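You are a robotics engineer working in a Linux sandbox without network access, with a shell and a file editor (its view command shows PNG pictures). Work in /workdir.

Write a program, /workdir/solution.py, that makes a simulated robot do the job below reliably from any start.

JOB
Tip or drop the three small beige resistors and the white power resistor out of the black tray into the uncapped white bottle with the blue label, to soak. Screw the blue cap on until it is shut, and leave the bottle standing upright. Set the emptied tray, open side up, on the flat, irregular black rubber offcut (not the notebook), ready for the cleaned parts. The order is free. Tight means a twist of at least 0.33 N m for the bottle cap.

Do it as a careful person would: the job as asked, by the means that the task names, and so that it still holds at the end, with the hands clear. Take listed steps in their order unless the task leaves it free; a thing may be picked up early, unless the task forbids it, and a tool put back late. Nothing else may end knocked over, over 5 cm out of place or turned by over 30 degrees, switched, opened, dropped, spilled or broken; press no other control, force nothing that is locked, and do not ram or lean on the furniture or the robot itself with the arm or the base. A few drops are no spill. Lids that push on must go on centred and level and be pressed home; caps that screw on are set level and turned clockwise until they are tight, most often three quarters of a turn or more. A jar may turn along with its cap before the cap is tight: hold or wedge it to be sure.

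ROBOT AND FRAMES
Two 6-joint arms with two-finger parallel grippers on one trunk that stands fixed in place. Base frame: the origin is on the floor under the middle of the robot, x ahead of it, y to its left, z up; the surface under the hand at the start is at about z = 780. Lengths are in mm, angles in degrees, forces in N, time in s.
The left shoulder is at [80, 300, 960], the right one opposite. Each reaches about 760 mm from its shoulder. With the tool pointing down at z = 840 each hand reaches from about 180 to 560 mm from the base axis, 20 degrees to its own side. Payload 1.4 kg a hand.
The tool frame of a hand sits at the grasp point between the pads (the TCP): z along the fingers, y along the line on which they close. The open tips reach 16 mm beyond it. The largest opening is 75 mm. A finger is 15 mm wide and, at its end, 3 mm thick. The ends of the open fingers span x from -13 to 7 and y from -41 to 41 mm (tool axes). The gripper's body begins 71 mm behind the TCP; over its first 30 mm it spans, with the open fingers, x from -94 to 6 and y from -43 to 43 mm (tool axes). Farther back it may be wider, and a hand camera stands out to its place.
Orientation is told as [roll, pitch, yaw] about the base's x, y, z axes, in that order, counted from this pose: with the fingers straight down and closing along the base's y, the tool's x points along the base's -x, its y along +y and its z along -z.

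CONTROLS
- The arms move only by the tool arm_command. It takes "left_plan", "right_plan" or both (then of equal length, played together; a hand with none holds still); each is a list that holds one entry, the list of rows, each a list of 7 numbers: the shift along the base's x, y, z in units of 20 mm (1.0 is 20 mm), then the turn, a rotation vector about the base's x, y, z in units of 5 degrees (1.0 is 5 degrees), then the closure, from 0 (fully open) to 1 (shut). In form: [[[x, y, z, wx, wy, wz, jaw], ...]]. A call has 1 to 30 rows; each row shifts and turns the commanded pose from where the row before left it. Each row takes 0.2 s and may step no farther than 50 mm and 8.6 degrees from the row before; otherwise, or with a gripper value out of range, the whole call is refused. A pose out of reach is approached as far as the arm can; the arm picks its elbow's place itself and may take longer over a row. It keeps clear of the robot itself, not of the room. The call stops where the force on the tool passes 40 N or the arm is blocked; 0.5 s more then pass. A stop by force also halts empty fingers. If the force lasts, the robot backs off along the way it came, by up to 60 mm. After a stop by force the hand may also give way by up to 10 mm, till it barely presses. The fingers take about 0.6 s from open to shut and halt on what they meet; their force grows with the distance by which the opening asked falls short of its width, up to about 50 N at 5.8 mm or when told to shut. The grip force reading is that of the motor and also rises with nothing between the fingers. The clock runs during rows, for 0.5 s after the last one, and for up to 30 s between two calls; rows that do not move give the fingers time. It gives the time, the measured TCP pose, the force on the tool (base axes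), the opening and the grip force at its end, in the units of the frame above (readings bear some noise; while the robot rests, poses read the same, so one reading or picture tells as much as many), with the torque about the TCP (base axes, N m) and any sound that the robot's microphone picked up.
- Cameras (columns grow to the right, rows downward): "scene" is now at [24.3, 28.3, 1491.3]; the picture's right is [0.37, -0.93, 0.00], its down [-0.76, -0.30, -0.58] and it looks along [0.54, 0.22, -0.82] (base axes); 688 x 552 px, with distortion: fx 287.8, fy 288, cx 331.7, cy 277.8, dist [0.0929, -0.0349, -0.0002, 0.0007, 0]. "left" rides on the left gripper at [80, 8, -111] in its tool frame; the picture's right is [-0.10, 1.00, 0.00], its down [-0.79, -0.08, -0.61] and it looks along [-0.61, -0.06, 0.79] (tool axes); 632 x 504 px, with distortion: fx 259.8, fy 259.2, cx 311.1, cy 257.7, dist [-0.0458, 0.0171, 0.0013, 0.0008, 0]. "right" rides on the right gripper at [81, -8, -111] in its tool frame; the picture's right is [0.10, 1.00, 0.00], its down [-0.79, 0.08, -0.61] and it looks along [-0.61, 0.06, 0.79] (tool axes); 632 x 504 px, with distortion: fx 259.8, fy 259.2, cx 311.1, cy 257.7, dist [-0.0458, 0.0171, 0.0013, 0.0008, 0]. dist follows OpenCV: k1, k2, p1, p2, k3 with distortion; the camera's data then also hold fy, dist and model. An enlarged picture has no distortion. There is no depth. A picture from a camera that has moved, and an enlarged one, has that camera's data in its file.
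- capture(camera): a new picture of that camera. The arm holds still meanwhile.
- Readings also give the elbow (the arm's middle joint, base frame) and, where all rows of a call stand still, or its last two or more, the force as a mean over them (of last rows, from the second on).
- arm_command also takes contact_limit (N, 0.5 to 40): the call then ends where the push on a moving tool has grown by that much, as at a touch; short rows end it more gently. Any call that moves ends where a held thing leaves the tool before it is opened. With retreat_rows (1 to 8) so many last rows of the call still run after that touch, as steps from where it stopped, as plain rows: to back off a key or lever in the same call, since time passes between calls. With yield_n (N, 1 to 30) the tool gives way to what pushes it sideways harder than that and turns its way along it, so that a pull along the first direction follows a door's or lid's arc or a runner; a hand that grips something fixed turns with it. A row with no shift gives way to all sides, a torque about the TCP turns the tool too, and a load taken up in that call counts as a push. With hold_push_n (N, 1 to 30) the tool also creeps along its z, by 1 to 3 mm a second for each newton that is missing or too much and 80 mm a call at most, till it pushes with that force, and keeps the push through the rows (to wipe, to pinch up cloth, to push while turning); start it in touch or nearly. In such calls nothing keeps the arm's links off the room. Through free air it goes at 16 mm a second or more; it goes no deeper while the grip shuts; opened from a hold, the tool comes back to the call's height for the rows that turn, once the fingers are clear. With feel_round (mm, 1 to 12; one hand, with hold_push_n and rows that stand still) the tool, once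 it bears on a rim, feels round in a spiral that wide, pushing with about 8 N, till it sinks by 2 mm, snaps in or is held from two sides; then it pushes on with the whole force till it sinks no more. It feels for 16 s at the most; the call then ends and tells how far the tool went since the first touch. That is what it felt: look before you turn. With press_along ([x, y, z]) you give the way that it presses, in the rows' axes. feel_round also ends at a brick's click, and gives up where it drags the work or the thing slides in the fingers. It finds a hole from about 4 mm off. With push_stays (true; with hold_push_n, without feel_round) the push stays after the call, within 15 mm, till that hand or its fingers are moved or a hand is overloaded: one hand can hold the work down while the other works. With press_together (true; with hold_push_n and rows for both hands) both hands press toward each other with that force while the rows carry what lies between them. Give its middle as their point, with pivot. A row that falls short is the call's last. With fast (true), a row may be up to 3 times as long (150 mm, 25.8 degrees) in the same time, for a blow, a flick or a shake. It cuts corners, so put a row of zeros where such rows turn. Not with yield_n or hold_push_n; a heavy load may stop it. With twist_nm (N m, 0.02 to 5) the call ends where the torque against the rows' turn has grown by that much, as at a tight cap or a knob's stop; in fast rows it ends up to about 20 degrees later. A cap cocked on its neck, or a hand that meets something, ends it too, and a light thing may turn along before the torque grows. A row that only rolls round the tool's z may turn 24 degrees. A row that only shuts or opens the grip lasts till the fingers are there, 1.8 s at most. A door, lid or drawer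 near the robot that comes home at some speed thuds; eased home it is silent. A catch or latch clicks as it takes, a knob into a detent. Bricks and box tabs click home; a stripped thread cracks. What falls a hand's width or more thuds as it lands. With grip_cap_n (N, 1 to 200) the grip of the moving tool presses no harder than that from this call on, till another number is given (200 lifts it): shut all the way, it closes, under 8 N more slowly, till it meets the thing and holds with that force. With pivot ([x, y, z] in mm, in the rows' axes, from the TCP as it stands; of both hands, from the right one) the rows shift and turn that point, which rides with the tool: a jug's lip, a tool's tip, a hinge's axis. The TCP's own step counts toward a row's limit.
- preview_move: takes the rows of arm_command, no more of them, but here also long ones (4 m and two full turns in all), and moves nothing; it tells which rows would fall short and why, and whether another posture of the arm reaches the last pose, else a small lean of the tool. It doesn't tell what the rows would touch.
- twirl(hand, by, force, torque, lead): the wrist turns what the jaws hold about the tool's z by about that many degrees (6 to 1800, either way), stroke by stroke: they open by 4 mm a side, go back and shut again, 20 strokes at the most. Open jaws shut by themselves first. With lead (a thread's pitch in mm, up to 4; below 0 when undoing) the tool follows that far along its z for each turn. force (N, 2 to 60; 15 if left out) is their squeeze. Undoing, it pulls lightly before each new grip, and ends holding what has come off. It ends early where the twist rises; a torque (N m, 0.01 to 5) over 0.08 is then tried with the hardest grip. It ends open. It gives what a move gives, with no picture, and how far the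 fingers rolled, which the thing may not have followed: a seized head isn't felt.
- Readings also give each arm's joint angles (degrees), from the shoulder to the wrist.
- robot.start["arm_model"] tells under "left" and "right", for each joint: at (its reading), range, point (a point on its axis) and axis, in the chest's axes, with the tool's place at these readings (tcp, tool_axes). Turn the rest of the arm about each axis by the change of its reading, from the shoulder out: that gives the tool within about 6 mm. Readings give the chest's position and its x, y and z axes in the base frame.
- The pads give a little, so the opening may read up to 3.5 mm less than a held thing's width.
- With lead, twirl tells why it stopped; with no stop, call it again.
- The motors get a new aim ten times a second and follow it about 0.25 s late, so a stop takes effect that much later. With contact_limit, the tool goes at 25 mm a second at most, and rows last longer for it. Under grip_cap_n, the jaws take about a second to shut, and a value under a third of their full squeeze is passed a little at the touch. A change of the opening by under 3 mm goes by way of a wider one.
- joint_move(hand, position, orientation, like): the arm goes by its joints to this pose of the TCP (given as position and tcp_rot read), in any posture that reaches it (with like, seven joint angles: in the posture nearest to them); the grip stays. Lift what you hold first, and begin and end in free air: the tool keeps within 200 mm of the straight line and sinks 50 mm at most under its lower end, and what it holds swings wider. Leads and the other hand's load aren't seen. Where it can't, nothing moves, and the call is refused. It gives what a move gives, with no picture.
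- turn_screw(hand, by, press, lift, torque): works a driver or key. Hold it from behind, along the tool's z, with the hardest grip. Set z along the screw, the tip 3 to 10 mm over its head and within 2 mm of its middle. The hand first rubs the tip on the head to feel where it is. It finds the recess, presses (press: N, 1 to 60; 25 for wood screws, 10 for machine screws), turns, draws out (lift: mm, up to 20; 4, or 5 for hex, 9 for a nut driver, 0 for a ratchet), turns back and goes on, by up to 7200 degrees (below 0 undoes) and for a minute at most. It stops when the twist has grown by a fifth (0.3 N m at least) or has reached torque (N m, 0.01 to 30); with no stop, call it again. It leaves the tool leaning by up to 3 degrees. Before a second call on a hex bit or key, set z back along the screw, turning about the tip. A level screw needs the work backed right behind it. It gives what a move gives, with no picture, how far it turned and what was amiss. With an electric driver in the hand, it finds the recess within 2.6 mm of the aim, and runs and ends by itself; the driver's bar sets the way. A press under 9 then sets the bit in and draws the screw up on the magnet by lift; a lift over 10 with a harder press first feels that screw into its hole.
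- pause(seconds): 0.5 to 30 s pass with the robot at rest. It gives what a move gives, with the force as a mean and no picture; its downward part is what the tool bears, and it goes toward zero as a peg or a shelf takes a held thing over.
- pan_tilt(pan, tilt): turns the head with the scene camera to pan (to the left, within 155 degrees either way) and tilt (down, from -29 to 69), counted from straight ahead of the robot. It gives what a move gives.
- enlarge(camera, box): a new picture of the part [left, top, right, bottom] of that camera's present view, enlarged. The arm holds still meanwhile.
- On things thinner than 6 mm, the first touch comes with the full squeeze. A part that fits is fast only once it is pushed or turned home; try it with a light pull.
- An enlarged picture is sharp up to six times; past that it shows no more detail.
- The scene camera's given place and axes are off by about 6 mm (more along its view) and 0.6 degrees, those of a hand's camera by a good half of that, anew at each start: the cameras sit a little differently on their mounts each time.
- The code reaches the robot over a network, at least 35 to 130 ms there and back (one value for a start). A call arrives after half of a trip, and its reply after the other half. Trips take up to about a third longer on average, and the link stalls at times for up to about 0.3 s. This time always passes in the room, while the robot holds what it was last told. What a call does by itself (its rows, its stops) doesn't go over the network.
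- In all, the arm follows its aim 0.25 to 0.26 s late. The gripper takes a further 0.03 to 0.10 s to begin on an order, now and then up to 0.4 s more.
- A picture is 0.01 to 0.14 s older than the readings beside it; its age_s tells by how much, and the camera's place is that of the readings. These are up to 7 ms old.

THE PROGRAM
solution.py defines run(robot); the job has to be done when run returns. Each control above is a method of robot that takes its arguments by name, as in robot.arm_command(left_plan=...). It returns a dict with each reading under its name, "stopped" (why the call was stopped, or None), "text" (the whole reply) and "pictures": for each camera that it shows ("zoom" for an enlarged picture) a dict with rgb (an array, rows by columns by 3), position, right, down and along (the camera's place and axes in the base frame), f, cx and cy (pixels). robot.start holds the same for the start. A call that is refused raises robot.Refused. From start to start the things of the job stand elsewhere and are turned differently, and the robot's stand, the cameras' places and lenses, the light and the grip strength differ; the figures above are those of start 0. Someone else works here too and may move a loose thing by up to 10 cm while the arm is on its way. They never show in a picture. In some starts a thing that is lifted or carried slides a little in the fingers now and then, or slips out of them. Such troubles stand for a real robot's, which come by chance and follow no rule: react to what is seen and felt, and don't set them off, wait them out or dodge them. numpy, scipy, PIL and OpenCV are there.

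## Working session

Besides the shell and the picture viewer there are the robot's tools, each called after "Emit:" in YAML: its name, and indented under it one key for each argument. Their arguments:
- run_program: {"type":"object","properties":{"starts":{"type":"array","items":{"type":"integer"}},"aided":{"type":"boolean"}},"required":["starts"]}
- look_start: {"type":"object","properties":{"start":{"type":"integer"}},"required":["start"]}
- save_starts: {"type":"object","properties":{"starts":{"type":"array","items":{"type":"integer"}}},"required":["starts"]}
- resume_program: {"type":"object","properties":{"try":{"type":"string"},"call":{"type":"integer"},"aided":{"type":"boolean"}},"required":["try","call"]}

Start 0 reads:
time_s: 0.0
left_position: [397.9, 299.5, 884.4]
left_tcp_rot: [0.4, -0.2, -0.5]
left_contact_force: [0.4, 0.7, 0.3]
left_torque: [0.02, 0.01, 0.01]
left_gripper_width: 75.0
left_grip_force: 0.0
left_joint angles: [0.3, 26.8, 0.0, 93.2, 59.8, 90.4, -0.2]
left_elbow: [199.1, 298.8, 1196.1]
right_position: [397.7, -301.7, 884.2]
right_tcp_rot: [0.1, -0.1, 0.1]
right_contact_force: [0.4, 0.5, -0.1]
right_torque: [-0.06, 0.04, -0.01]
right_gripper_width: 75.0
right_grip_force: 0.1
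right_joint angles: [-0.3, 26.8, 0.0, 93.3, 59.8, 89.9, -0.3]
right_elbow: [199.1, -301.1, 1196.1]
chest position: [-0.0, -0.1, 960.2]
chest axes: [[1.0, 0.0, 0.0], [0.0, 1.0, 0.0], [0.0, 0.0, 1.0]]
head pan, tilt: [21.9, 54.7]
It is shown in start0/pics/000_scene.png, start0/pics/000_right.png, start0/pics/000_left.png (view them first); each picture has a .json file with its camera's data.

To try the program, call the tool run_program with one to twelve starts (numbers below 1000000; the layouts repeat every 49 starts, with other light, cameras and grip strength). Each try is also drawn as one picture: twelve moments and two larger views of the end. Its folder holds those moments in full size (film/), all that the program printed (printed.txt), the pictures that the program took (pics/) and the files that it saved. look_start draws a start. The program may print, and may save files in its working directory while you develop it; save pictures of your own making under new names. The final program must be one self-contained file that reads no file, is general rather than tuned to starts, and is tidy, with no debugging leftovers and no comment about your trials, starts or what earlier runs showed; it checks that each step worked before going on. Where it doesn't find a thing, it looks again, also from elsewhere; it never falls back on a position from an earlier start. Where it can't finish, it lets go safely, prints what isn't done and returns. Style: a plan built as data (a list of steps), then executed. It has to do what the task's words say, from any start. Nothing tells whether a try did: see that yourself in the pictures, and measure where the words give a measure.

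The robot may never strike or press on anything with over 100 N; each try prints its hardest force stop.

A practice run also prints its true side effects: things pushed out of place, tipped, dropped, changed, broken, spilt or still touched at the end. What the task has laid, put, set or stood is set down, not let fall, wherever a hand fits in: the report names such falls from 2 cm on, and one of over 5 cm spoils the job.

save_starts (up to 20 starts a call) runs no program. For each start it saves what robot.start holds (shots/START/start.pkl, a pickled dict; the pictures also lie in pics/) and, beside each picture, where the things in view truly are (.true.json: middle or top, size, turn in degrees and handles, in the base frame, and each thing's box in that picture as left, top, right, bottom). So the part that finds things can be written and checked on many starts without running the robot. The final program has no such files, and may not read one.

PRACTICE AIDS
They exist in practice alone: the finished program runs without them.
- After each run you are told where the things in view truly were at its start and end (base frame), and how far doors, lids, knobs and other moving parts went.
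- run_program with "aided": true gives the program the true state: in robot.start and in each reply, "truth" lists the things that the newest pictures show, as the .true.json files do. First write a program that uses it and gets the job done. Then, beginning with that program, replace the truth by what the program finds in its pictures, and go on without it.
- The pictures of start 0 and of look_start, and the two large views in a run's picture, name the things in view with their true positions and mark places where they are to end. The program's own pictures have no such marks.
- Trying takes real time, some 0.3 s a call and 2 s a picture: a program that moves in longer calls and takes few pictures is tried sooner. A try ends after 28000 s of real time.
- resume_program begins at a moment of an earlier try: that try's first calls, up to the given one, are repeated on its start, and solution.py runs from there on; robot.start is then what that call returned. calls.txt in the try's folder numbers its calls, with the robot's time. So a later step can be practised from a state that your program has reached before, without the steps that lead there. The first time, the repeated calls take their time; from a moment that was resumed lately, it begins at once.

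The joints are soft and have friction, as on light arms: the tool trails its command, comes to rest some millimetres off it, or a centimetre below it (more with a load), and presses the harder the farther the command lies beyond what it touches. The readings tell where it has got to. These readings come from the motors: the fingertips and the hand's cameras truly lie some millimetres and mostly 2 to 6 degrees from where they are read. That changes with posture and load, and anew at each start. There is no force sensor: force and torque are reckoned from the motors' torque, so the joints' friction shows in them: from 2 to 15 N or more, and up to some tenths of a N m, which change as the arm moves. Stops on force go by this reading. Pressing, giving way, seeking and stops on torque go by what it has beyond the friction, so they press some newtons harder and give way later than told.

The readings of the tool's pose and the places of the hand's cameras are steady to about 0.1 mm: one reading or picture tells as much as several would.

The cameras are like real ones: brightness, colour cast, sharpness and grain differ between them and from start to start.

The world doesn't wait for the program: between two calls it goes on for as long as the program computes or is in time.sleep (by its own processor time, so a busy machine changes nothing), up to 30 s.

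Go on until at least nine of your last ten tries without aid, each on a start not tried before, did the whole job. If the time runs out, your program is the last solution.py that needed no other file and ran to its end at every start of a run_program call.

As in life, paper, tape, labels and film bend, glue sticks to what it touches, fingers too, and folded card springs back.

```bash
cd /workdir; ls -laR . | head -50; cat start0/pics/*.json; nproc; free -g; python -V; pip list 2>/dev/null | head -100
```

```text
.:
total 16
drwxr-xr-x  4 agent agent 4096 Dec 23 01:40 .
drwxr-xr-x 22 root  root  4096 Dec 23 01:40 ..
drwxr-xr-x  2 agent agent 4096 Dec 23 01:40 pics
drwxr-xr-x  3 agent agent 4096 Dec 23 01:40 start0

./pics:
total 8
drwxr-xr-x 2 agent agent 4096 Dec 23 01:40 .
drwxr-xr-x 4 agent agent 4096 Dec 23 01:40 ..

./start0:
total 12
drwxr-xr-x 3 agent agent 4096 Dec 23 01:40 .
drwxr-xr-x 4 agent agent 4096 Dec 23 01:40 ..
drwxr-xr-x 2 agent agent 4096 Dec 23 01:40 pics

./start0/pics:
total 1400
drwxr-xr-x 2 agent agent   4096 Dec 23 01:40 .
drwxr-xr-x 3 agent agent   4096 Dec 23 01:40 ..
-rw-r--r-- 1 agent agent    274 Jan  1  1970 000_left.json
-rw-r--r-- 1 agent agent 489475 Jan  1  1970 000_left.png
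-rw-r--r-- 1 agent agent    273 Jan  1  1970 000_right.json
-rw-r--r-- 1 agent agent 377383 Jan  1  1970 000_right.png
-rw-r--r-- 1 agent agent    270 Jan  1  1970 000_scene.json
-rw-r--r-- 1 agent agent 537598 Jan  1  1970 000_scene.png
{"position": [317.3, 308.4, 995.7], "right": [0.1067, 0.9942, 0.0073], "down": [0.7841, -0.0887, 0.6143], "along": [0.6114, -0.0598, -0.7891], "f": 259.8, "cx": 311.1, "cy": 257.7, "fy": 259.2, "dist": [-0.0458, 0.0171, 0.0013, 0.0008, 0], "model": "radial", "age_s": 0.092}{"position": [317.4, -309.6, 995.2], "right": [-0.0986, 0.9951, 0.0013], "down": [0.7858, 0.077, 0.6137], "along": [0.6105, 0.0615, -0.7896], "f": 259.8, "cx": 311.1, "cy": 257.7, "fy": 259.2, "dist": [-0.0458, 0.0171, 0.0013, 0.0008, 0], "model": "radial", "age_s": 0.071}{"position": [24.3, 28.3, 1491.3], "right": [0.373, -0.9278, 0.0], "down": [-0.7571, -0.3044, -0.578], "along": [0.5363, 0.2156, -0.816], "f": 287.8, "cx": 331.7, "cy": 277.8, "fy": 288.0, "dist": [0.0929, -0.0349, -0.0002, 0.0007, 0], "model": "radial", "age_s": 0.079}2
               total        used        free      shared  buff/cache   available
Mem:               3           0           3           0           0           3
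Swap:              0           0           0
Python 3.13.15
```

View /workdir/start0/pics/000_scene.png

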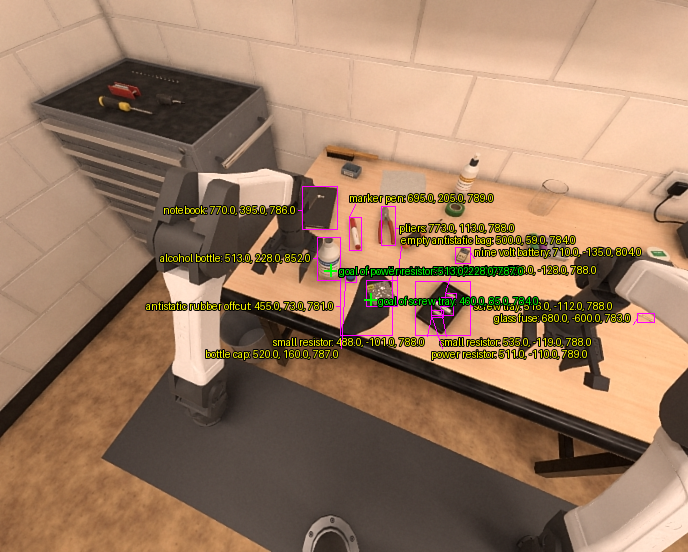

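View /workdir/start0/pics/000_right.png

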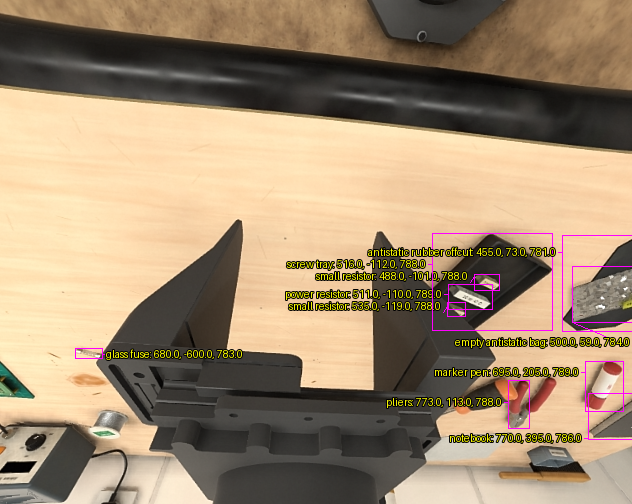

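View /workdir/start0/pics/000_left.png

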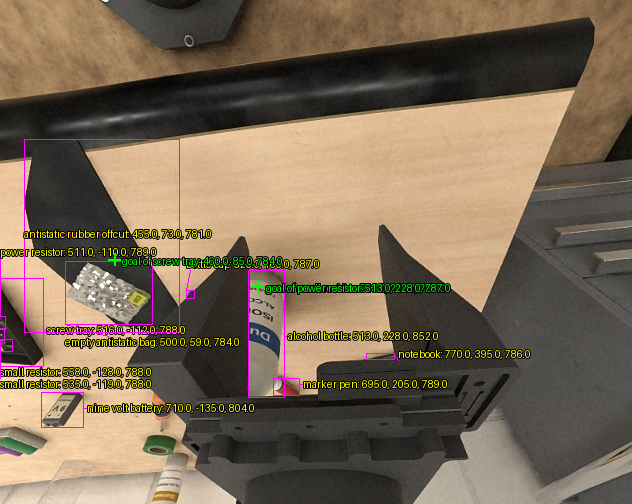

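Emit:
save_starts:
  starts: [0,1,2,3,4,5,6,7,8,9,10,11,12,13,14,15,16,17,18,19]

```text
shots/0: start.pkl, pics/000_scene.true.json, pics/000_right.true.json, pics/000_left.true.json
shots/1: start.pkl, pics/000_scene.true.json, pics/000_right.true.json, pics/000_left.true.json
shots/2: start.pkl, pics/000_scene.true.json, pics/000_right.true.json, pics/000_left.true.json
shots/3: start.pkl, pics/000_scene.true.json, pics/000_right.true.json, pics/000_left.true.json
shots/4: start.pkl, pics/000_scene.true.json, pics/000_right.true.json, pics/000_left.true.json
shots/5: start.pkl, pics/000_scene.true.json, pics/000_right.true.json, pics/000_left.true.json
shots/6: start.pkl, pics/000_scene.true.json, pics/000_right.true.json, pics/000_left.true.json
shots/7: start.pkl, pics/000_scene.true.json, pics/000_right.true.json, pics/000_left.true.json
shots/8: start.pkl, pics/000_scene.true.json, pics/000_right.true.json, pics/000_left.true.json
shots/9: start.pkl, pics/000_scene.true.json, pics/000_right.true.json, pics/000_left.true.json
shots/10: start.pkl, pics/000_scene.true.json, pics/000_right.true.json, pics/000_left.true.json
shots/11: start.pkl, pics/000_scene.true.json, pics/000_right.true.json, pics/000_left.true.json
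shots/12: start.pkl, pics/000_scene.true.json, pics/000_right.true.json, pics/000_left.true.json
shots/13: start.pkl, pics/000_scene.true.json, pics/000_right.true.json, pics/000_left.true.json
shots/14: start.pkl, pics/000_scene.true.json, pics/000_right.true.json, pics/000_left.true.json
shots/15: start.pkl, pics/000_scene.true.json, pics/000_right.true.json, pics/000_left.true.json
shots/16: start.pkl, pics/000_scene.true.json, pics/000_right.true.json, pics/000_left.true.json
shots/17: start.pkl, pics/000_scene.true.json, pics/000_right.true.json, pics/000_left.true.json
shots/18: start.pkl, pics/000_scene.true.json, pics/000_right.true.json, pics/000_left.true.json
shots/19: start.pkl, pics/000_scene.true.json, pics/000_right.true.json, pics/000_left.true.json
```

Emit:
save_starts:
  starts: [20,21,22,23,24,25,26,27,28,29,30,31,32,33,34,35,36,37,38]

```text
shots/20: start.pkl, pics/000_scene.true.json, pics/000_right.true.json, pics/000_left.true.json
shots/21: start.pkl, pics/000_scene.true.json, pics/000_right.true.json, pics/000_left.true.json
shots/22: start.pkl, pics/000_scene.true.json, pics/000_right.true.json, pics/000_left.true.json
shots/23: start.pkl, pics/000_scene.true.json, pics/000_right.true.json, pics/000_left.true.json
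shots/24: start.pkl, pics/000_scene.true.json, pics/000_right.true.json, pics/000_left.true.json
shots/25: start.pkl, pics/000_scene.true.json, pics/000_right.true.json, pics/000_left.true.json
shots/26: start.pkl, pics/000_scene.true.json, pics/000_right.true.json, pics/000_left.true.json
shots/27: start.pkl, pics/000_scene.true.json, pics/000_right.true.json, pics/000_left.true.json
shots/28: start.pkl, pics/000_scene.true.json, pics/000_right.true.json, pics/000_left.true.json
shots/29: start.pkl, pics/000_scene.true.json, pics/000_right.true.json, pics/000_left.true.json
shots/30: start.pkl, pics/000_scene.true.json, pics/000_right.true.json, pics/000_left.true.json
shots/31: start.pkl, pics/000_scene.true.json, pics/000_right.true.json, pics/000_left.true.json
shots/32: start.pkl, pics/000_scene.true.json, pics/000_right.true.json, pics/000_left.true.json
shots/33: start.pkl, pics/000_scene.true.json, pics/000_right.true.json, pics/000_left.true.json
shots/34: start.pkl, pics/000_scene.true.json, pics/000_right.true.json, pics/000_left.true.json
shots/35: start.pkl, pics/000_scene.true.json, pics/000_right.true.json, pics/000_left.true.json
shots/36: start.pkl, pics/000_scene.true.json, pics/000_right.true.json, pics/000_left.true.json
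shots/37: start.pkl, pics/000_scene.true.json, pics/000_right.true.json, pics/000_left.true.json
shots/38: start.pkl, pics/000_scene.true.json, pics/000_right.true.json, pics/000_left.true.json
```

```bash
cd /workdir; ls -R shots/0; cat shots/0/pics/000_scene.true.json; echo; python -c "
import pickle
d=pickle.load(open('shots/0/start.pkl','rb'))
for k,v in d.items():
    if k=='pictures':
        for c,p in v.items(): print(c,{a:(b if a!='rgb' else b.shape) for a,b in p.items()})
    else: print(k,repr(v))
"; python -c "import numpy,scipy,cv2,PIL;print(numpy.__version__,scipy.__version__,cv2.__version__,PIL.__version__)"; python -c "import matplotlib"; python -c "import torch"; python -c "import sklearn"; which gcc
```

```text
shots/0:
pics
start.pkl

shots/0/pics:
000_left.json
000_left.png
000_left.true.json
000_right.json
000_right.png
000_right.true.json
000_scene.json
000_scene.png
000_scene.true.json
{"time_s": 0.0, "things": [{"name": "small resistor", "centre": [558.0, -128.0, 788.0], "size": [34.0, 9.0, 9.0], "yaw": 69.0, "tilt": 0, "foot_top_z": [784.0, 793.0], "box": [445, 293, 456, 300]}, {"name": "alcohol bottle", "centre": [513.0, 228.0, 852.0], "size": [62.0, 62.0, 145.0], "yaw": -81.0, "tilt": 0, "foot_top_z": [780.0, 925.0], "box": [317, 237, 340, 280]}, {"name": "small resistor", "centre": [535.0, -119.0, 788.0], "size": [34.0, 9.0, 9.0], "yaw": 69.0, "tilt": 0, "foot_top_z": [784.0, 793.0], "box": [440, 297, 452, 306]}, {"name": "small resistor", "centre": [488.0, -101.0, 788.0], "size": [34.0, 9.0, 9.0], "yaw": 69.0, "tilt": 0, "foot_top_z": [784.0, 793.0], "box": [431, 310, 443, 317]}, {"name": "power resistor", "centre": [511.0, -110.0, 789.0], "size": [64.0, 10.0, 10.0], "yaw": 69.0, "tilt": 0, "foot_top_z": [784.0, 794.0], "box": [431, 301, 453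, 315]}, {"name": "screw tray", "centre": [516.0, -112.0, 788.0], "size": [82.0, 150.0, 16.0], "yaw": 69.0, "tilt": 0, "foot_top_z": [780.0, 796.0], "box": [415, 281, 470, 335]}, {"name": "antistatic rubber offcut", "centre": [455.0, 73.0, 781.0], "size": [112.0, 225.0, 2.0], "yaw": -90.0, "tilt": 0, "foot_top_z": [780.0, 782.0], "box": [340, 273, 392, 335]}, {"name": "bottle cap", "centre": [520.0, 160.0, 787.0], "size": [31.0, 31.0, 15.0], "yaw": -90.0, "tilt": 0, "foot_top_z": [780.0, 795.0], "box": [345, 271, 356, 282]}, {"name": "empty antistatic bag", "centre": [500.0, 59.0, 784.0], "size": [70.0, 70.0, 5.0], "yaw": -52.0, "tilt": 0, "foot_top_z": [781.0, 786.0], "box": [366, 280, 397, 306]}, {"name": "marker pen", "centre": [695.0, 205.0, 789.0], "size": [135.0, 20.0, 18.0], "yaw": 28.0, "tilt": 0, "foot_top_z": [780.0, 798.0], "box": [349, 217, 361, 250]}, {"name": "nine volt battery", "centre": [710.0, -135.0, 804.0], "size": [26.0, 17.0, 48.0], "yaw": -102.0, "tilt": 0, "foot_top_z": [780.0, 828.0], "box": [455, 247, 470, 263]}, {"name": "notebook", "centre": [770.0, 395.0, 786.0], "size": [155.0, 210.0, 13.0], "yaw": -77.0, "tilt": 0, "foot_top_z": [780.0, 793.0], "box": [302, 186, 337, 229]}, {"name": "glass fuse", "centre": [680.0, -600.0, 783.0], "size": [6.0, 6.0, 32.0], "yaw": -20.0, "tilt": 90, "foot_top_z": [779.0, 787.0], "box": [637, 313, 654, 322]}, {"name": "pliers", "centre": [773.0, 113.0, 788.0], "size": [173.0, 40.0, 16.0], "yaw": 18.0, "tilt": 1, "foot_top_z": [778.0, 797.0], "handles": [[732.0, 108.0, 787.0]], "box": [381, 206, 395, 245]}]}
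stopped None
text 'time_s: 0.0\nleft_position: [397.9, 299.5, 884.4]\nleft_tcp_rot: [0.4, -0.2, -0.5]\nleft_contact_force: [0.4, 0.7, 0.3]\nleft_torque: [0.02, 0.01, 0.01]\nleft_gripper_width: 75.0\nleft_grip_force: 0.0\nleft_joint angles: [0.3, 26.8, 0.0, 93.2, 59.8, 90.4, -0.2]\nleft_elbow: [199.1, 298.8, 1196.1]\nright_position: [397.7, -301.7, 884.2]\nright_tcp_rot: [0.1, -0.1, 0.1]\nright_contact_force: [0.4, 0.5, -0.1]\nright_torque: [-0.06, 0.04, -0.01]\nright_gripper_width: 75.0\nright_grip_force: 0.1\nright_joint angles: [-0.3, 26.8, 0.0, 93.3, 59.8, 89.9, -0.3]\nright_elbow: [199.1, -301.1, 1196.1]\nchest position: [-0.0, -0.1, 960.2]\nchest axes: [[1.0, 0.0, 0.0], [0.0, 1.0, 0.0], [0.0, 0.0, 1.0]]\nhead pan, tilt: [21.9, 54.7]'
time_s 0.0
left_position [397.9, 299.5, 884.4]
left_tcp_rot [0.4, -0.2, -0.5]
left_contact_force [0.4, 0.7, 0.3]
left_torque [0.02, 0.01, 0.01]
left_gripper_width 75.0
left_grip_force 0.0
left_joint angles [0.3, 26.8, 0.0, 93.2, 59.8, 90.4, -0.2]
left_elbow [199.1, 298.8, 1196.1]
right_position [397.7, -301.7, 884.2]
right_tcp_rot [0.1, -0.1, 0.1]
right_contact_force [0.4, 0.5, -0.1]
right_torque [-0.06, 0.04, -0.01]
right_gripper_width 75.0
right_grip_force 0.1
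right_joint angles [-0.3, 26.8, 0.0, 93.3, 59.8, 89.9, -0.3]
right_elbow [199.1, -301.1, 1196.1]
chest position [-0.0, -0.1, 960.2]
chest axes [[1.0, 0.0, 0.0], [0.0, 1.0, 0.0], [0.0, 0.0, 1.0]]
head pan, tilt [21.9, 54.7]
scene {'position': array([  24.3,   28.3, 1491.3]), 'right': array([ 0.373 , -0.9278,  0.    ]), 'down': array([-0.7571, -0.3044, -0.578 ]), 'along': array([ 0.5363,  0.2156, -0.816 ]), 'f': 287.8, 'cx': 331.7, 'cy': 277.8, 'fy': 288.0, 'dist': array([ 0.0929, -0.0349, -0.0002,  0.0007,  0.    ]), 'model': 'radial', 'age_s': 0.079, 'rgb': (552, 688, 3)}
right {'position': array([ 317.4, -309.6,  995.2]), 'right': array([-0.0986,  0.9951,  0.0013]), 'down': array([0.7858, 0.077 , 0.6137]), 'along': array([ 0.6105,  0.0615, -0.7896]), 'f': 259.8, 'cx': 311.1, 'cy': 257.7, 'fy': 259.2, 'dist': array([-0.0458,  0.0171,  0.0013,  0.0008,  0.    ]), 'model': 'radial', 'age_s': 0.071, 'rgb': (504, 632, 3)}
left {'position': array([317.3, 308.4, 995.7]), 'right': array([0.1067, 0.9942, 0.0073]), 'down': array([ 0.7841, -0.0887,  0.6143]), 'along': array([ 0.6114, -0.0598, -0.7891]), 'f': 259.8, 'cx': 311.1, 'cy': 257.7, 'fy': 259.2, 'dist': array([-0.0458,  0.0171,  0.0013,  0.0008,  0.    ]), 'model': 'radial', 'age_s': 0.092, 'rgb': (504, 632, 3)}
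arm_model {'left': {'at': [0.3, 26.79, 0.0, 93.21, 59.79, 90.38, -0.24], 'range': [[-148.0, 173.0], [-88.0, 118.0], [0.0, 0.0], [2.0, 175.0], [-88.0, 88.0], [2.0, 178.0], [-118.0, 118.0]], 'point': [[60.0, 300.0, -40.9], [80.0, 299.9, 0.0], [80.0, 299.9, 0.0], [199.0, 299.2, 235.7], [441.2, 298.0, 165.2], [480.9, 297.8, 91.3], [441.6, 298.2, 55.9]], 'axis': [[0.0, 0.0, -1.0], [0.0053, 1.0, 0.0], [0.0, 0.0, 0.0], [0.0053, 1.0, 0.0], [0.0053, 1.0, 0.0], [1.0, -0.0053, 0.0037], [-0.0038, -0.0066, 1.0]], 'slides': [False, False, False, False, False, False, False], 'tcp': [398.1, 299.5, -75.3], 'tool_axes': [[-1.0, 0.0095, -0.0037], [0.0094, 0.9999, 0.0066], [0.0038, 0.0066, -1.0]]}, 'right': {'at': [-0.28, 26.8, 0.0, 93.3, 59.79, 89.92, -0.34], 'range': [[-148.0, 173.0], [-88.0, 118.0], [0.0, 0.0], [2.0, 175.0], [-88.0, 88.0], [2.0, 178.0], [-118.0, 118.0]], 'point': [[60.0, -300.0, -40.9], [80.0, -300.1, 0.0], [80.0, -300.1, 0.0], [199.0, -300.6, 235.6], [441.1, -301.8, 164.7], [480.7, -302.0, 90.8], [441.3, -301.8, 55.4]], 'axis': [[0.0, 0.0, 1.0], [0.0049, 1.0, 0.0], [0.0, 0.0, 0.0], [0.0049, 1.0, 0.0], [0.0049, 1.0, 0.0], [-1.0, 0.0049, -0.002], [0.002, 0.0014, -1.0]], 'slides': [False, False, False, False, False, False, False], 'tcp': [397.6, -301.7, -75.7], 'tool_axes': [[-1.0, -0.001, -0.002], [-0.001, 1.0, 0.0014], [0.002, 0.0014, -1.0]]}}
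2.3.5 1.16.1 4.12.0 12.3.0Traceback (most recent call last):
  File "<string>", line 1, in <module>
    import matplotlib
ModuleNotFoundError: No module named 'matplotlib'
Traceback (most recent call last):
  File "<string>", line 1, in <module>
    import torch
ModuleNotFoundError: No module named 'torch'
Traceback (most recent call last):
  File "<string>", line 1, in <module>
    import sklearn
ModuleNotFoundError: No module named 'sklearn'
which: no gcc in (/usr/local/sbin:/usr/local/bin:/usr/sbin:/usr/bin:/sbin:/bin)
```

```bash
cd /workdir; cat > tr.py <<'E'
import json,glob,pickle
def truth(s):
    T={}
    for c in ['scene','left','right']:
        for t in json.load(open(f'/workdir/shots/{s}/pics/000_{c}.true.json'))['things']:
            T.setdefault((t['name'],tuple(t['centre'])),t)
    return list(T.values())
def start(s): return pickle.load(open(f'/workdir/shots/{s}/start.pkl','rb'))
E
python -c "
from tr import *
for nm in ['alcohol bottle','bottle cap','screw tray','antistatic rubber offcut']:
  print(nm)
  for s in range(39):
    for t in truth(s):
        if t['name']==nm: print(s,t['centre'],t['size'],t['yaw'],t['tilt'],t['foot_top_z'])
import collections
print(collections.Counter(t['name'] for s in range(39) for t in truth(s)))
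for s in range(39):
    d=start(s); p=d['pictures'];print(s,d['left_position'],d['right_position'],d['head pan, tilt'],d['chest position'],p['scene']['position'],p['scene']['f'],p['scene']['rgb'].shape,p['left']['f'],p['left']['rgb'].shape)
"
```

```text
alcohol bottle
0 [513.0, 228.0, 852.0] [62.0, 62.0, 145.0] -81.0 0 [780.0, 925.0]
1 [584.0, 4.0, 852.0] [62.0, 62.0, 145.0] -153.0 0 [780.0, 925.0]
2 [326.0, 219.0, 852.0] [62.0, 62.0, 145.0] 156.0 0 [780.0, 925.0]
3 [461.0, 228.0, 852.0] [62.0, 62.0, 145.0] -96.0 0 [780.0, 925.0]
4 [431.0, 299.0, 852.0] [62.0, 62.0, 145.0] 26.0 0 [780.0, 925.0]
5 [470.0, 182.0, 852.0] [62.0, 62.0, 145.0] 115.0 0 [780.0, 925.0]
6 [276.0, 206.0, 852.0] [62.0, 62.0, 145.0] -143.0 0 [780.0, 925.0]
7 [516.0, 175.0, 852.0] [62.0, 62.0, 145.0] -17.0 0 [780.0, 925.0]
8 [430.0, 293.0, 852.0] [62.0, 62.0, 145.0] -56.0 0 [780.0, 925.0]
9 [410.0, 141.0, 852.0] [62.0, 62.0, 145.0] 34.0 0 [780.0, 925.0]
10 [513.0, -100.0, 852.0] [62.0, 62.0, 145.0] -2.0 0 [780.0, 925.0]
11 [360.0, 195.0, 852.0] [62.0, 62.0, 145.0] -26.0 0 [780.0, 925.0]
12 [504.0, 89.0, 852.0] [62.0, 62.0, 145.0] 78.0 0 [780.0, 925.0]
13 [428.0, 276.0, 852.0] [62.0, 62.0, 145.0] 171.0 0 [780.0, 925.0]
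14 [503.0, 191.0, 852.0] [62.0, 62.0, 145.0] 164.0 0 [780.0, 925.0]
15 [415.0, 262.0, 852.0] [62.0, 62.0, 145.0] -4.0 0 [780.0, 925.0]
16 [443.0, 219.0, 852.0] [62.0, 62.0, 145.0] 115.0 0 [780.0, 925.0]
17 [453.0, 166.0, 852.0] [62.0, 62.0, 145.0] 78.0 0 [780.0, 925.0]
18 [442.0, 198.0, 852.0] [62.0, 62.0, 145.0] -130.0 0 [780.0, 925.0]
19 [571.0, -42.0, 852.0] [62.0, 62.0, 145.0] 36.0 0 [780.0, 925.0]
20 [441.0, -82.0, 852.0] [62.0, 62.0, 145.0] -123.0 0 [780.0, 925.0]
21 [408.0, 233.0, 852.0] [62.0, 62.0, 145.0] -84.0 0 [780.0, 925.0]
22 [431.0, 158.0, 852.0] [62.0, 62.0, 145.0] 104.0 0 [780.0, 925.0]
23 [419.0, -26.0, 852.0] [62.0, 62.0, 145.0] 16.0 0 [780.0, 925.0]
24 [441.0, 240.0, 852.0] [62.0, 62.0, 145.0] 116.0 0 [780.0, 925.0]
25 [381.0, 161.0, 852.0] [62.0, 62.0, 145.0] -130.0 0 [780.0, 925.0]
26 [422.0, 154.0, 852.0] [62.0, 62.0, 145.0] 102.0 0 [780.0, 925.0]
27 [433.0, 187.0, 852.0] [62.0, 62.0, 145.0] -1.0 0 [780.0, 925.0]
28 [458.0, 302.0, 852.0] [62.0, 62.0, 145.0] -126.0 0 [780.0, 925.0]
29 [536.0, 261.0, 852.0] [62.0, 62.0, 145.0] 5.0 0 [780.0, 925.0]
30 [490.0, 270.0, 852.0] [62.0, 62.0, 145.0] -131.0 0 [780.0, 925.0]
31 [548.0, 302.0, 852.0] [62.0, 62.0, 145.0] 33.0 0 [780.0, 925.0]
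32 [384.0, 145.0, 852.0] [62.0, 62.0, 145.0] 101.0 0 [780.0, 925.0]
33 [481.0, 389.0, 852.0] [62.0, 62.0, 145.0] -48.0 0 [780.0, 925.0]
34 [540.0, 287.0, 852.0] [62.0, 62.0, 145.0] 120.0 0 [780.0, 925.0]
35 [382.0, 150.0, 852.0] [62.0, 62.0, 145.0] 89.0 0 [780.0, 925.0]
36 [500.0, 184.0, 852.0] [62.0, 62.0, 145.0] -111.0 0 [780.0, 925.0]
37 [382.0, 211.0, 852.0] [62.0, 62.0, 145.0] 95.0 0 [780.0, 925.0]
38 [386.0, 137.0, 852.0] [62.0, 62.0, 145.0] -62.0 0 [780.0, 925.0]
bottle cap
0 [520.0, 160.0, 787.0] [31.0, 31.0, 15.0] -90.0 0 [780.0, 795.0]
2 [470.0, 160.0, 787.0] [31.0, 31.0, 15.0] -90.0 0 [780.0, 795.0]
3 [620.0, 310.0, 787.0] [31.0, 31.0, 15.0] -90.0 0 [780.0, 795.0]
4 [520.0, 260.0, 787.0] [31.0, 31.0, 15.0] -90.0 0 [780.0, 795.0]
5 [570.0, 210.0, 787.0] [31.0, 31.0, 15.0] -90.0 0 [780.0, 795.0]
6 [420.0, 110.0, 787.0] [31.0, 31.0, 15.0] -90.0 0 [780.0, 795.0]
7 [520.0, 260.0, 787.0] [31.0, 31.0, 15.0] -90.0 0 [780.0, 795.0]
8 [520.0, 260.0, 787.0] [31.0, 31.0, 15.0] -90.0 0 [780.0, 795.0]
9 [520.0, 160.0, 787.0] [31.0, 31.0, 15.0] -90.0 0 [780.0, 795.0]
10 [481.0, -184.0, 787.0] [31.0, 31.0, 15.0] -135.0 0 [780.0, 795.0]
11 [520.0, 210.0, 787.0] [31.0, 31.0, 15.0] -90.0 0 [780.0, 795.0]
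12 [520.0, 160.0, 787.0] [31.0, 31.0, 15.0] -90.0 0 [780.0, 795.0]
13 [470.0, 210.0, 787.0] [31.0, 31.0, 15.0] -90.0 0 [780.0, 795.0]
14 [570.0, 260.0, 787.0] [31.0, 31.0, 15.0] -90.0 0 [780.0, 795.0]
15 [570.0, 210.0, 787.0] [31.0, 31.0, 15.0] -90.0 0 [780.0, 795.0]
16 [520.0, 160.0, 787.0] [31.0, 31.0, 15.0] -90.0 0 [780.0, 795.0]
17 [570.0, 210.0, 787.0] [31.0, 31.0, 15.0] -90.0 0 [780.0, 795.0]
19 [552.0, -255.0, 787.0] [31.0, 31.0, 15.0] -135.0 0 [780.0, 795.0]
21 [520.0, 210.0, 787.0] [31.0, 31.0, 15.0] -90.0 0 [780.0, 795.0]
22 [570.0, 260.0, 787.0] [31.0, 31.0, 15.0] -90.0 0 [780.0, 795.0]
23 [481.0, -184.0, 787.0] [31.0, 31.0, 15.0] -135.0 0 [780.0, 795.0]
24 [520.0, 210.0, 787.0] [31.0, 31.0, 15.0] -90.0 0 [780.0, 795.0]
25 [470.0, 210.0, 787.0] [31.0, 31.0, 15.0] -90.0 0 [780.0, 795.0]
26 [520.0, 260.0, 787.0] [31.0, 31.0, 15.0] -90.0 0 [780.0, 795.0]
28 [520.0, 210.0, 787.0] [31.0, 31.0, 15.0] -90.0 0 [780.0, 795.0]
29 [570.0, 160.0, 787.0] [31.0, 31.0, 15.0] -90.0 0 [780.0, 795.0]
30 [570.0, 260.0, 787.0] [31.0, 31.0, 15.0] -90.0 0 [780.0, 795.0]
31 [570.0, 160.0, 787.0] [31.0, 31.0, 15.0] -90.0 0 [780.0, 795.0]
32 [520.0, 210.0, 787.0] [31.0, 31.0, 15.0] -90.0 0 [780.0, 795.0]
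33 [520.0, 260.0, 787.0] [31.0, 31.0, 15.0] -90.0 0 [780.0, 795.0]
34 [520.0, 210.0, 787.0] [31.0, 31.0, 15.0] -90.0 0 [780.0, 795.0]
35 [470.0, 210.0, 787.0] [31.0, 31.0, 15.0] -90.0 0 [780.0, 795.0]
36 [470.0, 260.0, 787.0] [31.0, 31.0, 15.0] -90.0 0 [780.0, 795.0]
37 [470.0, 160.0, 787.0] [31.0, 31.0, 15.0] -90.0 0 [780.0, 795.0]
38 [470.0, 160.0, 787.0] [31.0, 31.0, 15.0] -90.0 0 [780.0, 795.0]
screw tray
0 [516.0, -112.0, 788.0] [82.0, 150.0, 16.0] 69.0 0 [780.0, 796.0]
1 [381.0, -421.0, 788.0] [82.0, 150.0, 16.0] 70.0 0 [780.0, 796.0]
2 [525.0, -282.0, 788.0] [82.0, 150.0, 16.0] 70.0 0 [780.0, 796.0]
3 [585.0, -196.0, 788.0] [82.0, 150.0, 16.0] -126.0 0 [780.0, 796.0]
4 [534.0, -149.0, 788.0] [82.0, 150.0, 16.0] -144.0 0 [780.0, 796.0]
5 [506.0, -170.0, 788.0] [82.0, 150.0, 16.0] 114.0 0 [780.0, 796.0]
6 [518.0, -177.0, 788.0] [82.0, 150.0, 16.0] 178.0 0 [780.0, 796.0]
7 [546.0, -177.0, 788.0] [82.0, 150.0, 16.0] -30.0 0 [780.0, 796.0]
8 [445.0, -20.0, 788.0] [82.0, 150.0, 16.0] -66.0 0 [780.0, 796.0]
9 [508.0, -353.0, 788.0] [82.0, 150.0, 16.0] -157.0 0 [780.0, 796.0]
10 [243.0, -390.0, 788.0] [82.0, 150.0, 16.0] -82.0 0 [780.0, 796.0]
11 [406.0, -119.0, 788.0] [82.0, 150.0, 16.0] 63.0 0 [780.0, 796.0]
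12 [487.0, -347.0, 788.0] [82.0, 150.0, 16.0] -15.0 0 [780.0, 796.0]
13 [497.0, -117.0, 788.0] [82.0, 150.0, 16.0] 121.0 0 [780.0, 796.0]
14 [626.0, -88.0, 788.0] [82.0, 150.0, 16.0] -64.0 0 [780.0, 796.0]
15 [545.0, -185.0, 788.0] [82.0, 150.0, 16.0] 117.0 0 [780.0, 796.0]
16 [488.0, -207.0, 788.0] [82.0, 150.0, 16.0] 119.0 0 [780.0, 796.0]
17 [500.0, -236.0, 788.0] [82.0, 150.0, 16.0] 77.0 0 [780.0, 796.0]
18 [526.0, -243.0, 788.0] [82.0, 150.0, 16.0] -164.0 0 [780.0, 796.0]
19 [288.0, -373.0, 788.0] [82.0, 150.0, 16.0] -114.0 0 [780.0, 796.0]
20 [221.0, -523.0, 788.0] [82.0, 150.0, 16.0] -79.0 0 [780.0, 796.0]
21 [540.0, -245.0, 788.0] [82.0, 150.0, 16.0] -178.0 0 [780.0, 796.0]
22 [563.0, -167.0, 788.0] [82.0, 150.0, 16.0] -55.0 0 [780.0, 796.0]
23 [232.0, -461.0, 788.0] [82.0, 150.0, 16.0] -165.0 0 [780.0, 796.0]
24 [563.0, -84.0, 788.0] [82.0, 150.0, 16.0] -52.0 0 [780.0, 796.0]
25 [511.0, -195.0, 788.0] [82.0, 150.0, 16.0] 112.0 0 [780.0, 796.0]
26 [604.0, -172.0, 788.0] [82.0, 150.0, 16.0] 159.0 0 [780.0, 796.0]
27 [435.0, -265.0, 788.0] [82.0, 150.0, 16.0] -33.0 0 [780.0, 796.0]
28 [439.0, -120.0, 788.0] [82.0, 150.0, 16.0] -166.0 0 [780.0, 796.0]
29 [492.0, -183.0, 788.0] [82.0, 150.0, 16.0] -167.0 0 [780.0, 796.0]
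30 [523.0, -138.0, 788.0] [82.0, 150.0, 16.0] 157.0 0 [780.0, 796.0]
31 [548.0, -151.0, 788.0] [82.0, 150.0, 16.0] 72.0 0 [780.0, 796.0]
32 [518.0, -280.0, 788.0] [82.0, 150.0, 16.0] 40.0 0 [780.0, 796.0]
33 [397.0, -7.0, 788.0] [82.0, 150.0, 16.0] 150.0 0 [780.0, 796.0]
34 [444.0, -129.0, 788.0] [82.0, 150.0, 16.0] -41.0 0 [780.0, 796.0]
35 [517.0, -184.0, 788.0] [82.0, 150.0, 16.0] -165.0 0 [780.0, 796.0]
36 [465.0, -188.0, 788.0] [82.0, 150.0, 16.0] 109.0 0 [780.0, 796.0]
37 [460.0, -163.0, 788.0] [82.0, 150.0, 16.0] 153.0 0 [780.0, 796.0]
38 [470.0, -242.0, 788.0] [82.0, 150.0, 16.0] 161.0 0 [780.0, 796.0]
antistatic rubber offcut
0 [455.0, 73.0, 781.0] [112.0, 225.0, 2.0] -90.0 0 [780.0, 782.0]
1 [420.0, -223.0, 781.0] [112.0, 225.0, 2.0] -135.0 0 [780.0, 782.0]
2 [379.0, -62.0, 781.0] [112.0, 225.0, 2.0] -90.0 0 [780.0, 781.0]
3 [555.0, 53.0, 781.0] [112.0, 225.0, 2.0] -90.0 0 [780.0, 782.0]
4 [455.0, 91.0, 781.0] [112.0, 225.0, 2.0] -90.0 0 [780.0, 782.0]
5 [462.0, -12.0, 781.0] [112.0, 225.0, 2.0] -90.0 0 [780.0, 781.0]
6 [355.0, 15.0, 781.0] [112.0, 225.0, 2.0] -90.0 0 [780.0, 782.0]
7 [413.0, 38.0, 781.0] [112.0, 225.0, 2.0] -90.0 0 [780.0, 781.0]
8 [455.0, 143.0, 781.0] [112.0, 225.0, 2.0] -90.0 0 [780.0, 782.0]
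9 [455.0, -111.0, 781.0] [112.0, 225.0, 2.0] -90.0 0 [780.0, 782.0]
10 [350.0, -222.0, 781.0] [112.0, 225.0, 2.0] -135.0 0 [780.0, 782.0]
11 [455.0, 49.0, 781.0] [112.0, 225.0, 2.0] -90.0 0 [780.0, 782.0]
12 [455.0, -103.0, 781.0] [112.0, 225.0, 2.0] -90.0 0 [780.0, 782.0]
13 [405.0, 48.0, 781.0] [112.0, 225.0, 2.0] -90.0 0 [780.0, 782.0]
14 [505.0, 72.0, 781.0] [112.0, 225.0, 2.0] -90.0 0 [780.0, 782.0]
15 [505.0, 25.0, 781.0] [112.0, 225.0, 2.0] -90.0 0 [780.0, 782.0]
16 [455.0, -24.0, 781.0] [112.0, 225.0, 2.0] -90.0 0 [780.0, 782.0]
17 [463.0, -12.0, 781.0] [112.0, 225.0, 2.0] -90.0 0 [780.0, 781.0]
18 [455.0, -39.0, 781.0] [112.0, 225.0, 2.0] -90.0 0 [780.0, 782.0]
19 [430.0, -284.0, 781.0] [112.0, 225.0, 2.0] -135.0 0 [780.0, 782.0]
20 [300.0, -343.0, 781.0] [112.0, 225.0, 2.0] -135.0 0 [780.0, 782.0]
21 [455.0, 20.0, 781.0] [112.0, 225.0, 2.0] -90.0 0 [780.0, 782.0]
22 [467.0, 38.0, 781.0] [112.0, 225.0, 2.0] -90.0 0 [780.0, 781.0]
23 [303.0, -269.0, 781.0] [112.0, 225.0, 2.0] -135.0 0 [780.0, 782.0]
24 [455.0, 113.0, 781.0] [112.0, 225.0, 2.0] -90.0 0 [780.0, 782.0]
25 [405.0, 44.0, 781.0] [112.0, 225.0, 2.0] -90.0 0 [780.0, 782.0]
26 [455.0, 5.0, 781.0] [112.0, 225.0, 2.0] -90.0 0 [780.0, 782.0]
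27 [422.0, -12.0, 781.0] [112.0, 225.0, 2.0] -90.0 0 [780.0, 781.0]
28 [455.0, 48.0, 781.0] [112.0, 225.0, 2.0] -90.0 0 [780.0, 782.0]
29 [505.0, -10.0, 781.0] [112.0, 225.0, 2.0] -90.0 0 [780.0, 782.0]
30 [463.0, 38.0, 781.0] [112.0, 225.0, 2.0] -90.0 0 [780.0, 781.0]
31 [505.0, 53.0, 781.0] [112.0, 225.0, 2.0] -90.0 0 [780.0, 782.0]
32 [455.0, -62.0, 781.0] [112.0, 225.0, 2.0] -90.0 0 [780.0, 782.0]
33 [455.0, 160.0, 781.0] [112.0, 225.0, 2.0] -90.0 0 [780.0, 782.0]
34 [455.0, 67.0, 781.0] [112.0, 225.0, 2.0] -90.0 0 [780.0, 782.0]
35 [405.0, 54.0, 781.0] [112.0, 225.0, 2.0] -90.0 0 [780.0, 782.0]
36 [405.0, 8.0, 781.0] [112.0, 225.0, 2.0] -90.0 0 [780.0, 782.0]
37 [405.0, 14.0, 781.0] [112.0, 225.0, 2.0] -90.0 0 [780.0, 782.0]
38 [405.0, -18.0, 781.0] [112.0, 225.0, 2.0] -90.0 0 [780.0, 782.0]
Counter({'small resistor': 115, 'alcohol bottle': 39, 'screw tray': 39, 'antistatic rubber offcut': 39, 'power resistor': 38, 'empty antistatic bag': 37, 'bottle cap': 35, 'marker pen': 35, 'nine volt battery': 33, 'notebook': 32, 'lithium cell': 16, 'cross screwdriver': 16, 'blackened fuse': 14, 'glass fuse': 13, 'pliers': 12, 'circuit board': 10, 'black test probe': 10, 'red test probe': 5, 'cell tray': 3, 'solder spool': 1, 'insulating tape': 1, 'black test lead': 1})
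0 [397.9, 299.5, 884.4] [397.7, -301.7, 884.2] [21.9, 54.7] [-0.0, -0.1, 960.2] [  24.3   28.3 1491.3] 287.8 (552, 688, 3) 259.8 (504, 632, 3)
1 [398.9, 299.5, 884.7] [190.9, -627.0, 885.2] [-28.2, 47.2] [-0.1, 0.0, 960.0] [  27.5  -39.4 1501.7] 300.5 (552, 688, 3) 259.8 (504, 632, 3)
2 [396.6, 299.1, 886.4] [293.1, -567.6, 887.0] [-9.1, 51.6] [-0.1, -0.0, 960.0] [  32.2  -12.5 1495.5] 319.3 (552, 688, 3) 259.8 (504, 632, 3)
3 [306.2, 300.1, 885.0] [397.0, -302.0, 884.5] [11.3, 45.3] [0.1, 0.1, 960.0] [  37.6   16.6 1504.6] 340.6 (552, 688, 3) 259.8 (504, 632, 3)
4 [397.0, 300.7, 884.8] [397.7, -301.4, 884.2] [22.3, 52.5] [-0.0, 0.0, 960.1] [  26.4   29.6 1494.1] 274.9 (552, 688, 3) 259.8 (504, 632, 3)
5 [397.0, 300.4, 885.5] [397.9, -302.4, 884.3] [-11.7, 65.2] [-0.1, -0.0, 960.0] [  15.7  -12.8 1478.5] 300.1 (552, 688, 3) 259.8 (504, 632, 3)
6 [395.1, 302.4, 889.8] [398.3, -299.2, 884.4] [8.5, 68.8] [0.0, 0.1, 960.1] [  11.4    8.6 1474.8] 286.1 (552, 688, 3) 259.8 (504, 632, 3)
7 [397.1, 300.9, 885.5] [397.3, -298.0, 884.0] [-9.8, 68.3] [0.1, 0.0, 959.9] [  11.8  -10.  1475.2] 285.1 (552, 688, 3) 259.8 (504, 632, 3)
8 [397.6, 301.2, 885.8] [398.2, -303.2, 884.6] [8.0, 50.2] [-0.1, -0.1, 960.0] [  33.7   11.2 1497.3] 286.7 (552, 688, 3) 259.8 (504, 632, 3)
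9 [396.6, 303.3, 886.5] [264.4, -593.0, 885.1] [-8.5, 51.4] [-0.0, -0.1, 959.9] [  32.4  -11.7 1495.6] 273.2 (552, 688, 3) 259.8 (504, 632, 3)
10 [397.4, 301.5, 884.3] [398.0, -298.3, 885.0] [-32.3, 49.9] [0.0, 0.1, 959.9] [  22.3  -43.2 1497.7] 277.3 (552, 688, 3) 259.8 (504, 632, 3)
11 [397.7, 301.0, 885.8] [397.5, -300.6, 884.9] [-9.5, 62.9] [0.2, -0.1, 960.0] [  19.1  -10.8 1481.1] 312.8 (552, 688, 3) 259.8 (504, 632, 3)
12 [398.0, 301.1, 885.2] [255.4, -595.2, 879.3] [-7.8, 48.6] [-0.1, -0.0, 960.1] [  35.5  -11.1 1499.7] 310.5 (552, 688, 3) 259.8 (504, 632, 3)
13 [307.2, 297.8, 891.4] [397.7, -300.5, 885.5] [20.6, 62.4] [-0.1, 0.2, 960.0] [  16.7   23.5 1480.9] 276.4 (552, 688, 3) 259.8 (504, 632, 3)
14 [398.1, 301.5, 886.7] [397.8, -300.4, 885.6] [17.3, 57.0] [0.3, -0.1, 959.8] [  23.8   21.7 1488.2] 314.5 (552, 688, 3) 259.8 (504, 632, 3)
15 [307.3, 301.0, 885.2] [397.3, -300.9, 884.8] [18.6, 58.5] [0.0, -0.0, 960.0] [  21.7   22.8 1486.3] 285.7 (552, 688, 3) 259.8 (504, 632, 3)
16 [397.3, 299.8, 886.2] [398.3, -301.4, 884.7] [7.5, 57.7] [0.1, -0.3, 960.0] [  25.7    9.4 1487.3] 277.4 (552, 688, 3) 259.8 (504, 632, 3)
17 [397.0, 301.6, 885.2] [397.9, -302.9, 884.5] [-14.2, 49.7] [0.0, -0.1, 960.1] [  32.6  -19.9 1498.1] 319.0 (552, 688, 3) 259.8 (504, 632, 3)
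18 [398.1, 300.1, 885.4] [398.7, -302.5, 884.3] [-3.0, 61.9] [-0.1, -0.0, 959.8] [  21.1   -3.5 1482.3] 285.2 (552, 688, 3) 259.8 (504, 632, 3)
19 [397.9, 303.1, 885.7] [397.7, -302.3, 884.4] [-10.1, 62.7] [-0.1, -0.1, 959.8] [  19.2  -11.6 1481.3] 286.5 (552, 688, 3) 259.8 (504, 632, 3)
20 [397.3, 298.8, 885.4] [187.6, -627.7, 882.2] [-25.4, 62.5] [-0.0, 0.1, 960.0] [  14.   -28.5 1481.4] 286.0 (552, 688, 3) 259.8 (504, 632, 3)
21 [305.8, 300.0, 885.1] [397.7, -302.8, 884.7] [-4.9, 48.6] [-0.0, -0.0, 960.0] [  35.8   -7.  1499.6] 323.0 (552, 688, 3) 259.8 (504, 632, 3)
22 [398.4, 302.9, 885.7] [397.5, -302.5, 884.6] [3.4, 60.4] [0.1, -0.1, 960.1] [  23.     4.2 1484. ] 332.9 (552, 688, 3) 259.8 (504, 632, 3)
23 [393.3, 299.5, 889.5] [394.4, -302.6, 884.8] [-27.4, 66.8] [-0.1, 0.1, 960.0] [   7.9  -27.9 1476.7] 302.7 (552, 688, 3) 259.8 (504, 632, 3)
24 [307.1, 301.6, 885.6] [397.9, -299.7, 885.3] [12.1, 61.4] [-0.0, -0.1, 959.9] [  20.3   14.1 1482.8] 311.3 (552, 688, 3) 259.8 (504, 632, 3)
25 [401.3, 297.5, 897.6] [397.8, -303.3, 884.6] [8.4, 59.4] [-0.2, -0.0, 960.2] [  23.5   10.3 1485.2] 336.3 (552, 688, 3) 259.8 (504, 632, 3)
26 [397.2, 302.9, 885.2] [397.2, -302.8, 884.6] [-4.8, 65.4] [0.0, 0.0, 959.9] [  16.5   -5.2 1478.3] 281.9 (552, 688, 3) 259.8 (504, 632, 3)
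27 [399.8, 302.0, 885.2] [396.6, -300.3, 883.8] [-5.3, 59.6] [0.0, 0.1, 959.9] [  23.7   -6.5 1485. ] 334.2 (552, 688, 3) 259.8 (504, 632, 3)
28 [398.5, 300.8, 887.1] [398.9, -300.1, 885.6] [17.0, 63.2] [0.0, -0.0, 960.1] [  16.7   19.2 1480.7] 316.1 (552, 688, 3) 259.8 (504, 632, 3)
29 [397.3, 299.7, 885.4] [397.9, -299.4, 884.7] [13.4, 50.9] [0.1, 0.1, 960.1] [  31.6   18.6 1496.3] 305.3 (552, 688, 3) 259.8 (504, 632, 3)
30 [398.7, 299.6, 885.6] [398.0, -300.4, 885.2] [-1.4, 55.0] [-0.1, -0.0, 960.1] [  29.5   -1.8 1490.8] 339.2 (552, 688, 3) 259.8 (504, 632, 3)
31 [393.1, 300.9, 887.0] [397.4, -297.5, 884.0] [15.5, 59.6] [0.0, 0.1, 960.1] [  21.5   18.8 1485. ] 328.0 (552, 688, 3) 259.8 (504, 632, 3)
32 [396.9, 300.8, 885.4] [286.0, -573.6, 888.1] [5.5, 55.5] [0.0, -0.1, 960.0] [  28.6    7.2 1490.2] 274.9 (552, 688, 3) 259.8 (504, 632, 3)
33 [398.2, 300.2, 885.2] [396.1, -301.0, 884.2] [24.8, 53.4] [0.0, 0.0, 960.0] [  24.    32.4 1492.9] 291.7 (552, 688, 3) 259.8 (504, 632, 3)
34 [397.8, 299.0, 885.4] [397.7, -302.7, 884.2] [14.5, 55.6] [-0.1, 0.1, 960.1] [  26.4   18.6 1490. ] 324.8 (552, 688, 3) 259.8 (504, 632, 3)
35 [397.0, 303.9, 884.9] [397.8, -303.1, 883.1] [3.7, 66.2] [0.1, -0.0, 959.9] [  15.4    4.  1477.4] 296.5 (552, 688, 3) 259.8 (504, 632, 3)
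36 [396.5, 300.5, 884.7] [396.7, -300.8, 884.1] [7.2, 62.0] [0.1, 0.0, 959.9] [  20.5    8.4 1482.1] 300.5 (552, 688, 3) 259.8 (504, 632, 3)
37 [393.3, 299.6, 890.6] [397.5, -299.6, 884.8] [14.4, 52.6] [-0.0, -0.1, 960.0] [  29.6   19.4 1494. ] 281.4 (552, 688, 3) 259.8 (504, 632, 3)
38 [398.1, 297.9, 885.1] [398.7, -301.2, 884.6] [-13.2, 53.7] [-0.2, 0.1, 960.0] [  28.8  -17.7 1492.5] 302.9 (552, 688, 3) 259.8 (504, 632, 3)
```

```bash
cd /workdir; mkdir -p v; cat > mont.py <<'E'
import cv2,numpy as np,sys
def mont(ims,out,cols=3,scale=1.0,labels=None):
    ims=[cv2.imread(i) if isinstance(i,str) else i for i in ims]
    ims=[cv2.resize(i,None,fx=scale,fy=scale,interpolation=cv2.INTER_AREA if scale<1 else cv2.INTER_CUBIC) if scale!=1 else i.copy() for i in ims]
    h=max(i.shape[0] for i in ims);w=max(i.shape[1] for i in ims)
    rows=(len(ims)+cols-1)//cols
    M=np.zeros((rows*h,cols*w,3),np.uint8)
    for k,i in enumerate(ims):
        if i.ndim==2: i=cv2.cvtColor(i,cv2.COLOR_GRAY2BGR)
        if labels is not None: cv2.putText(i,str(labels[k]),(4,18),0,0.6,(0,255,0),2)
        M[k//cols*h:k//cols*h+i.shape[0],k%cols*w:k%cols*w+i.shape[1]]=i
    cv2.imwrite(out,M)
if __name__=='__main__':
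    import os
    mont(sys.argv[4:],sys.argv[1],int(sys.argv[2]),float(sys.argv[3]),[os.path.basename(a) for a in sys.argv[4:]])
E
python -c "
from mont import *
for k in range(2):
  ss=list(range(k*6,k*6+6))
  mont([f'shots/{s}/pics/000_scene.png' for s in ss],f'v/m{k}.png',3,1,ss)
"
```

```text
(no output)
```

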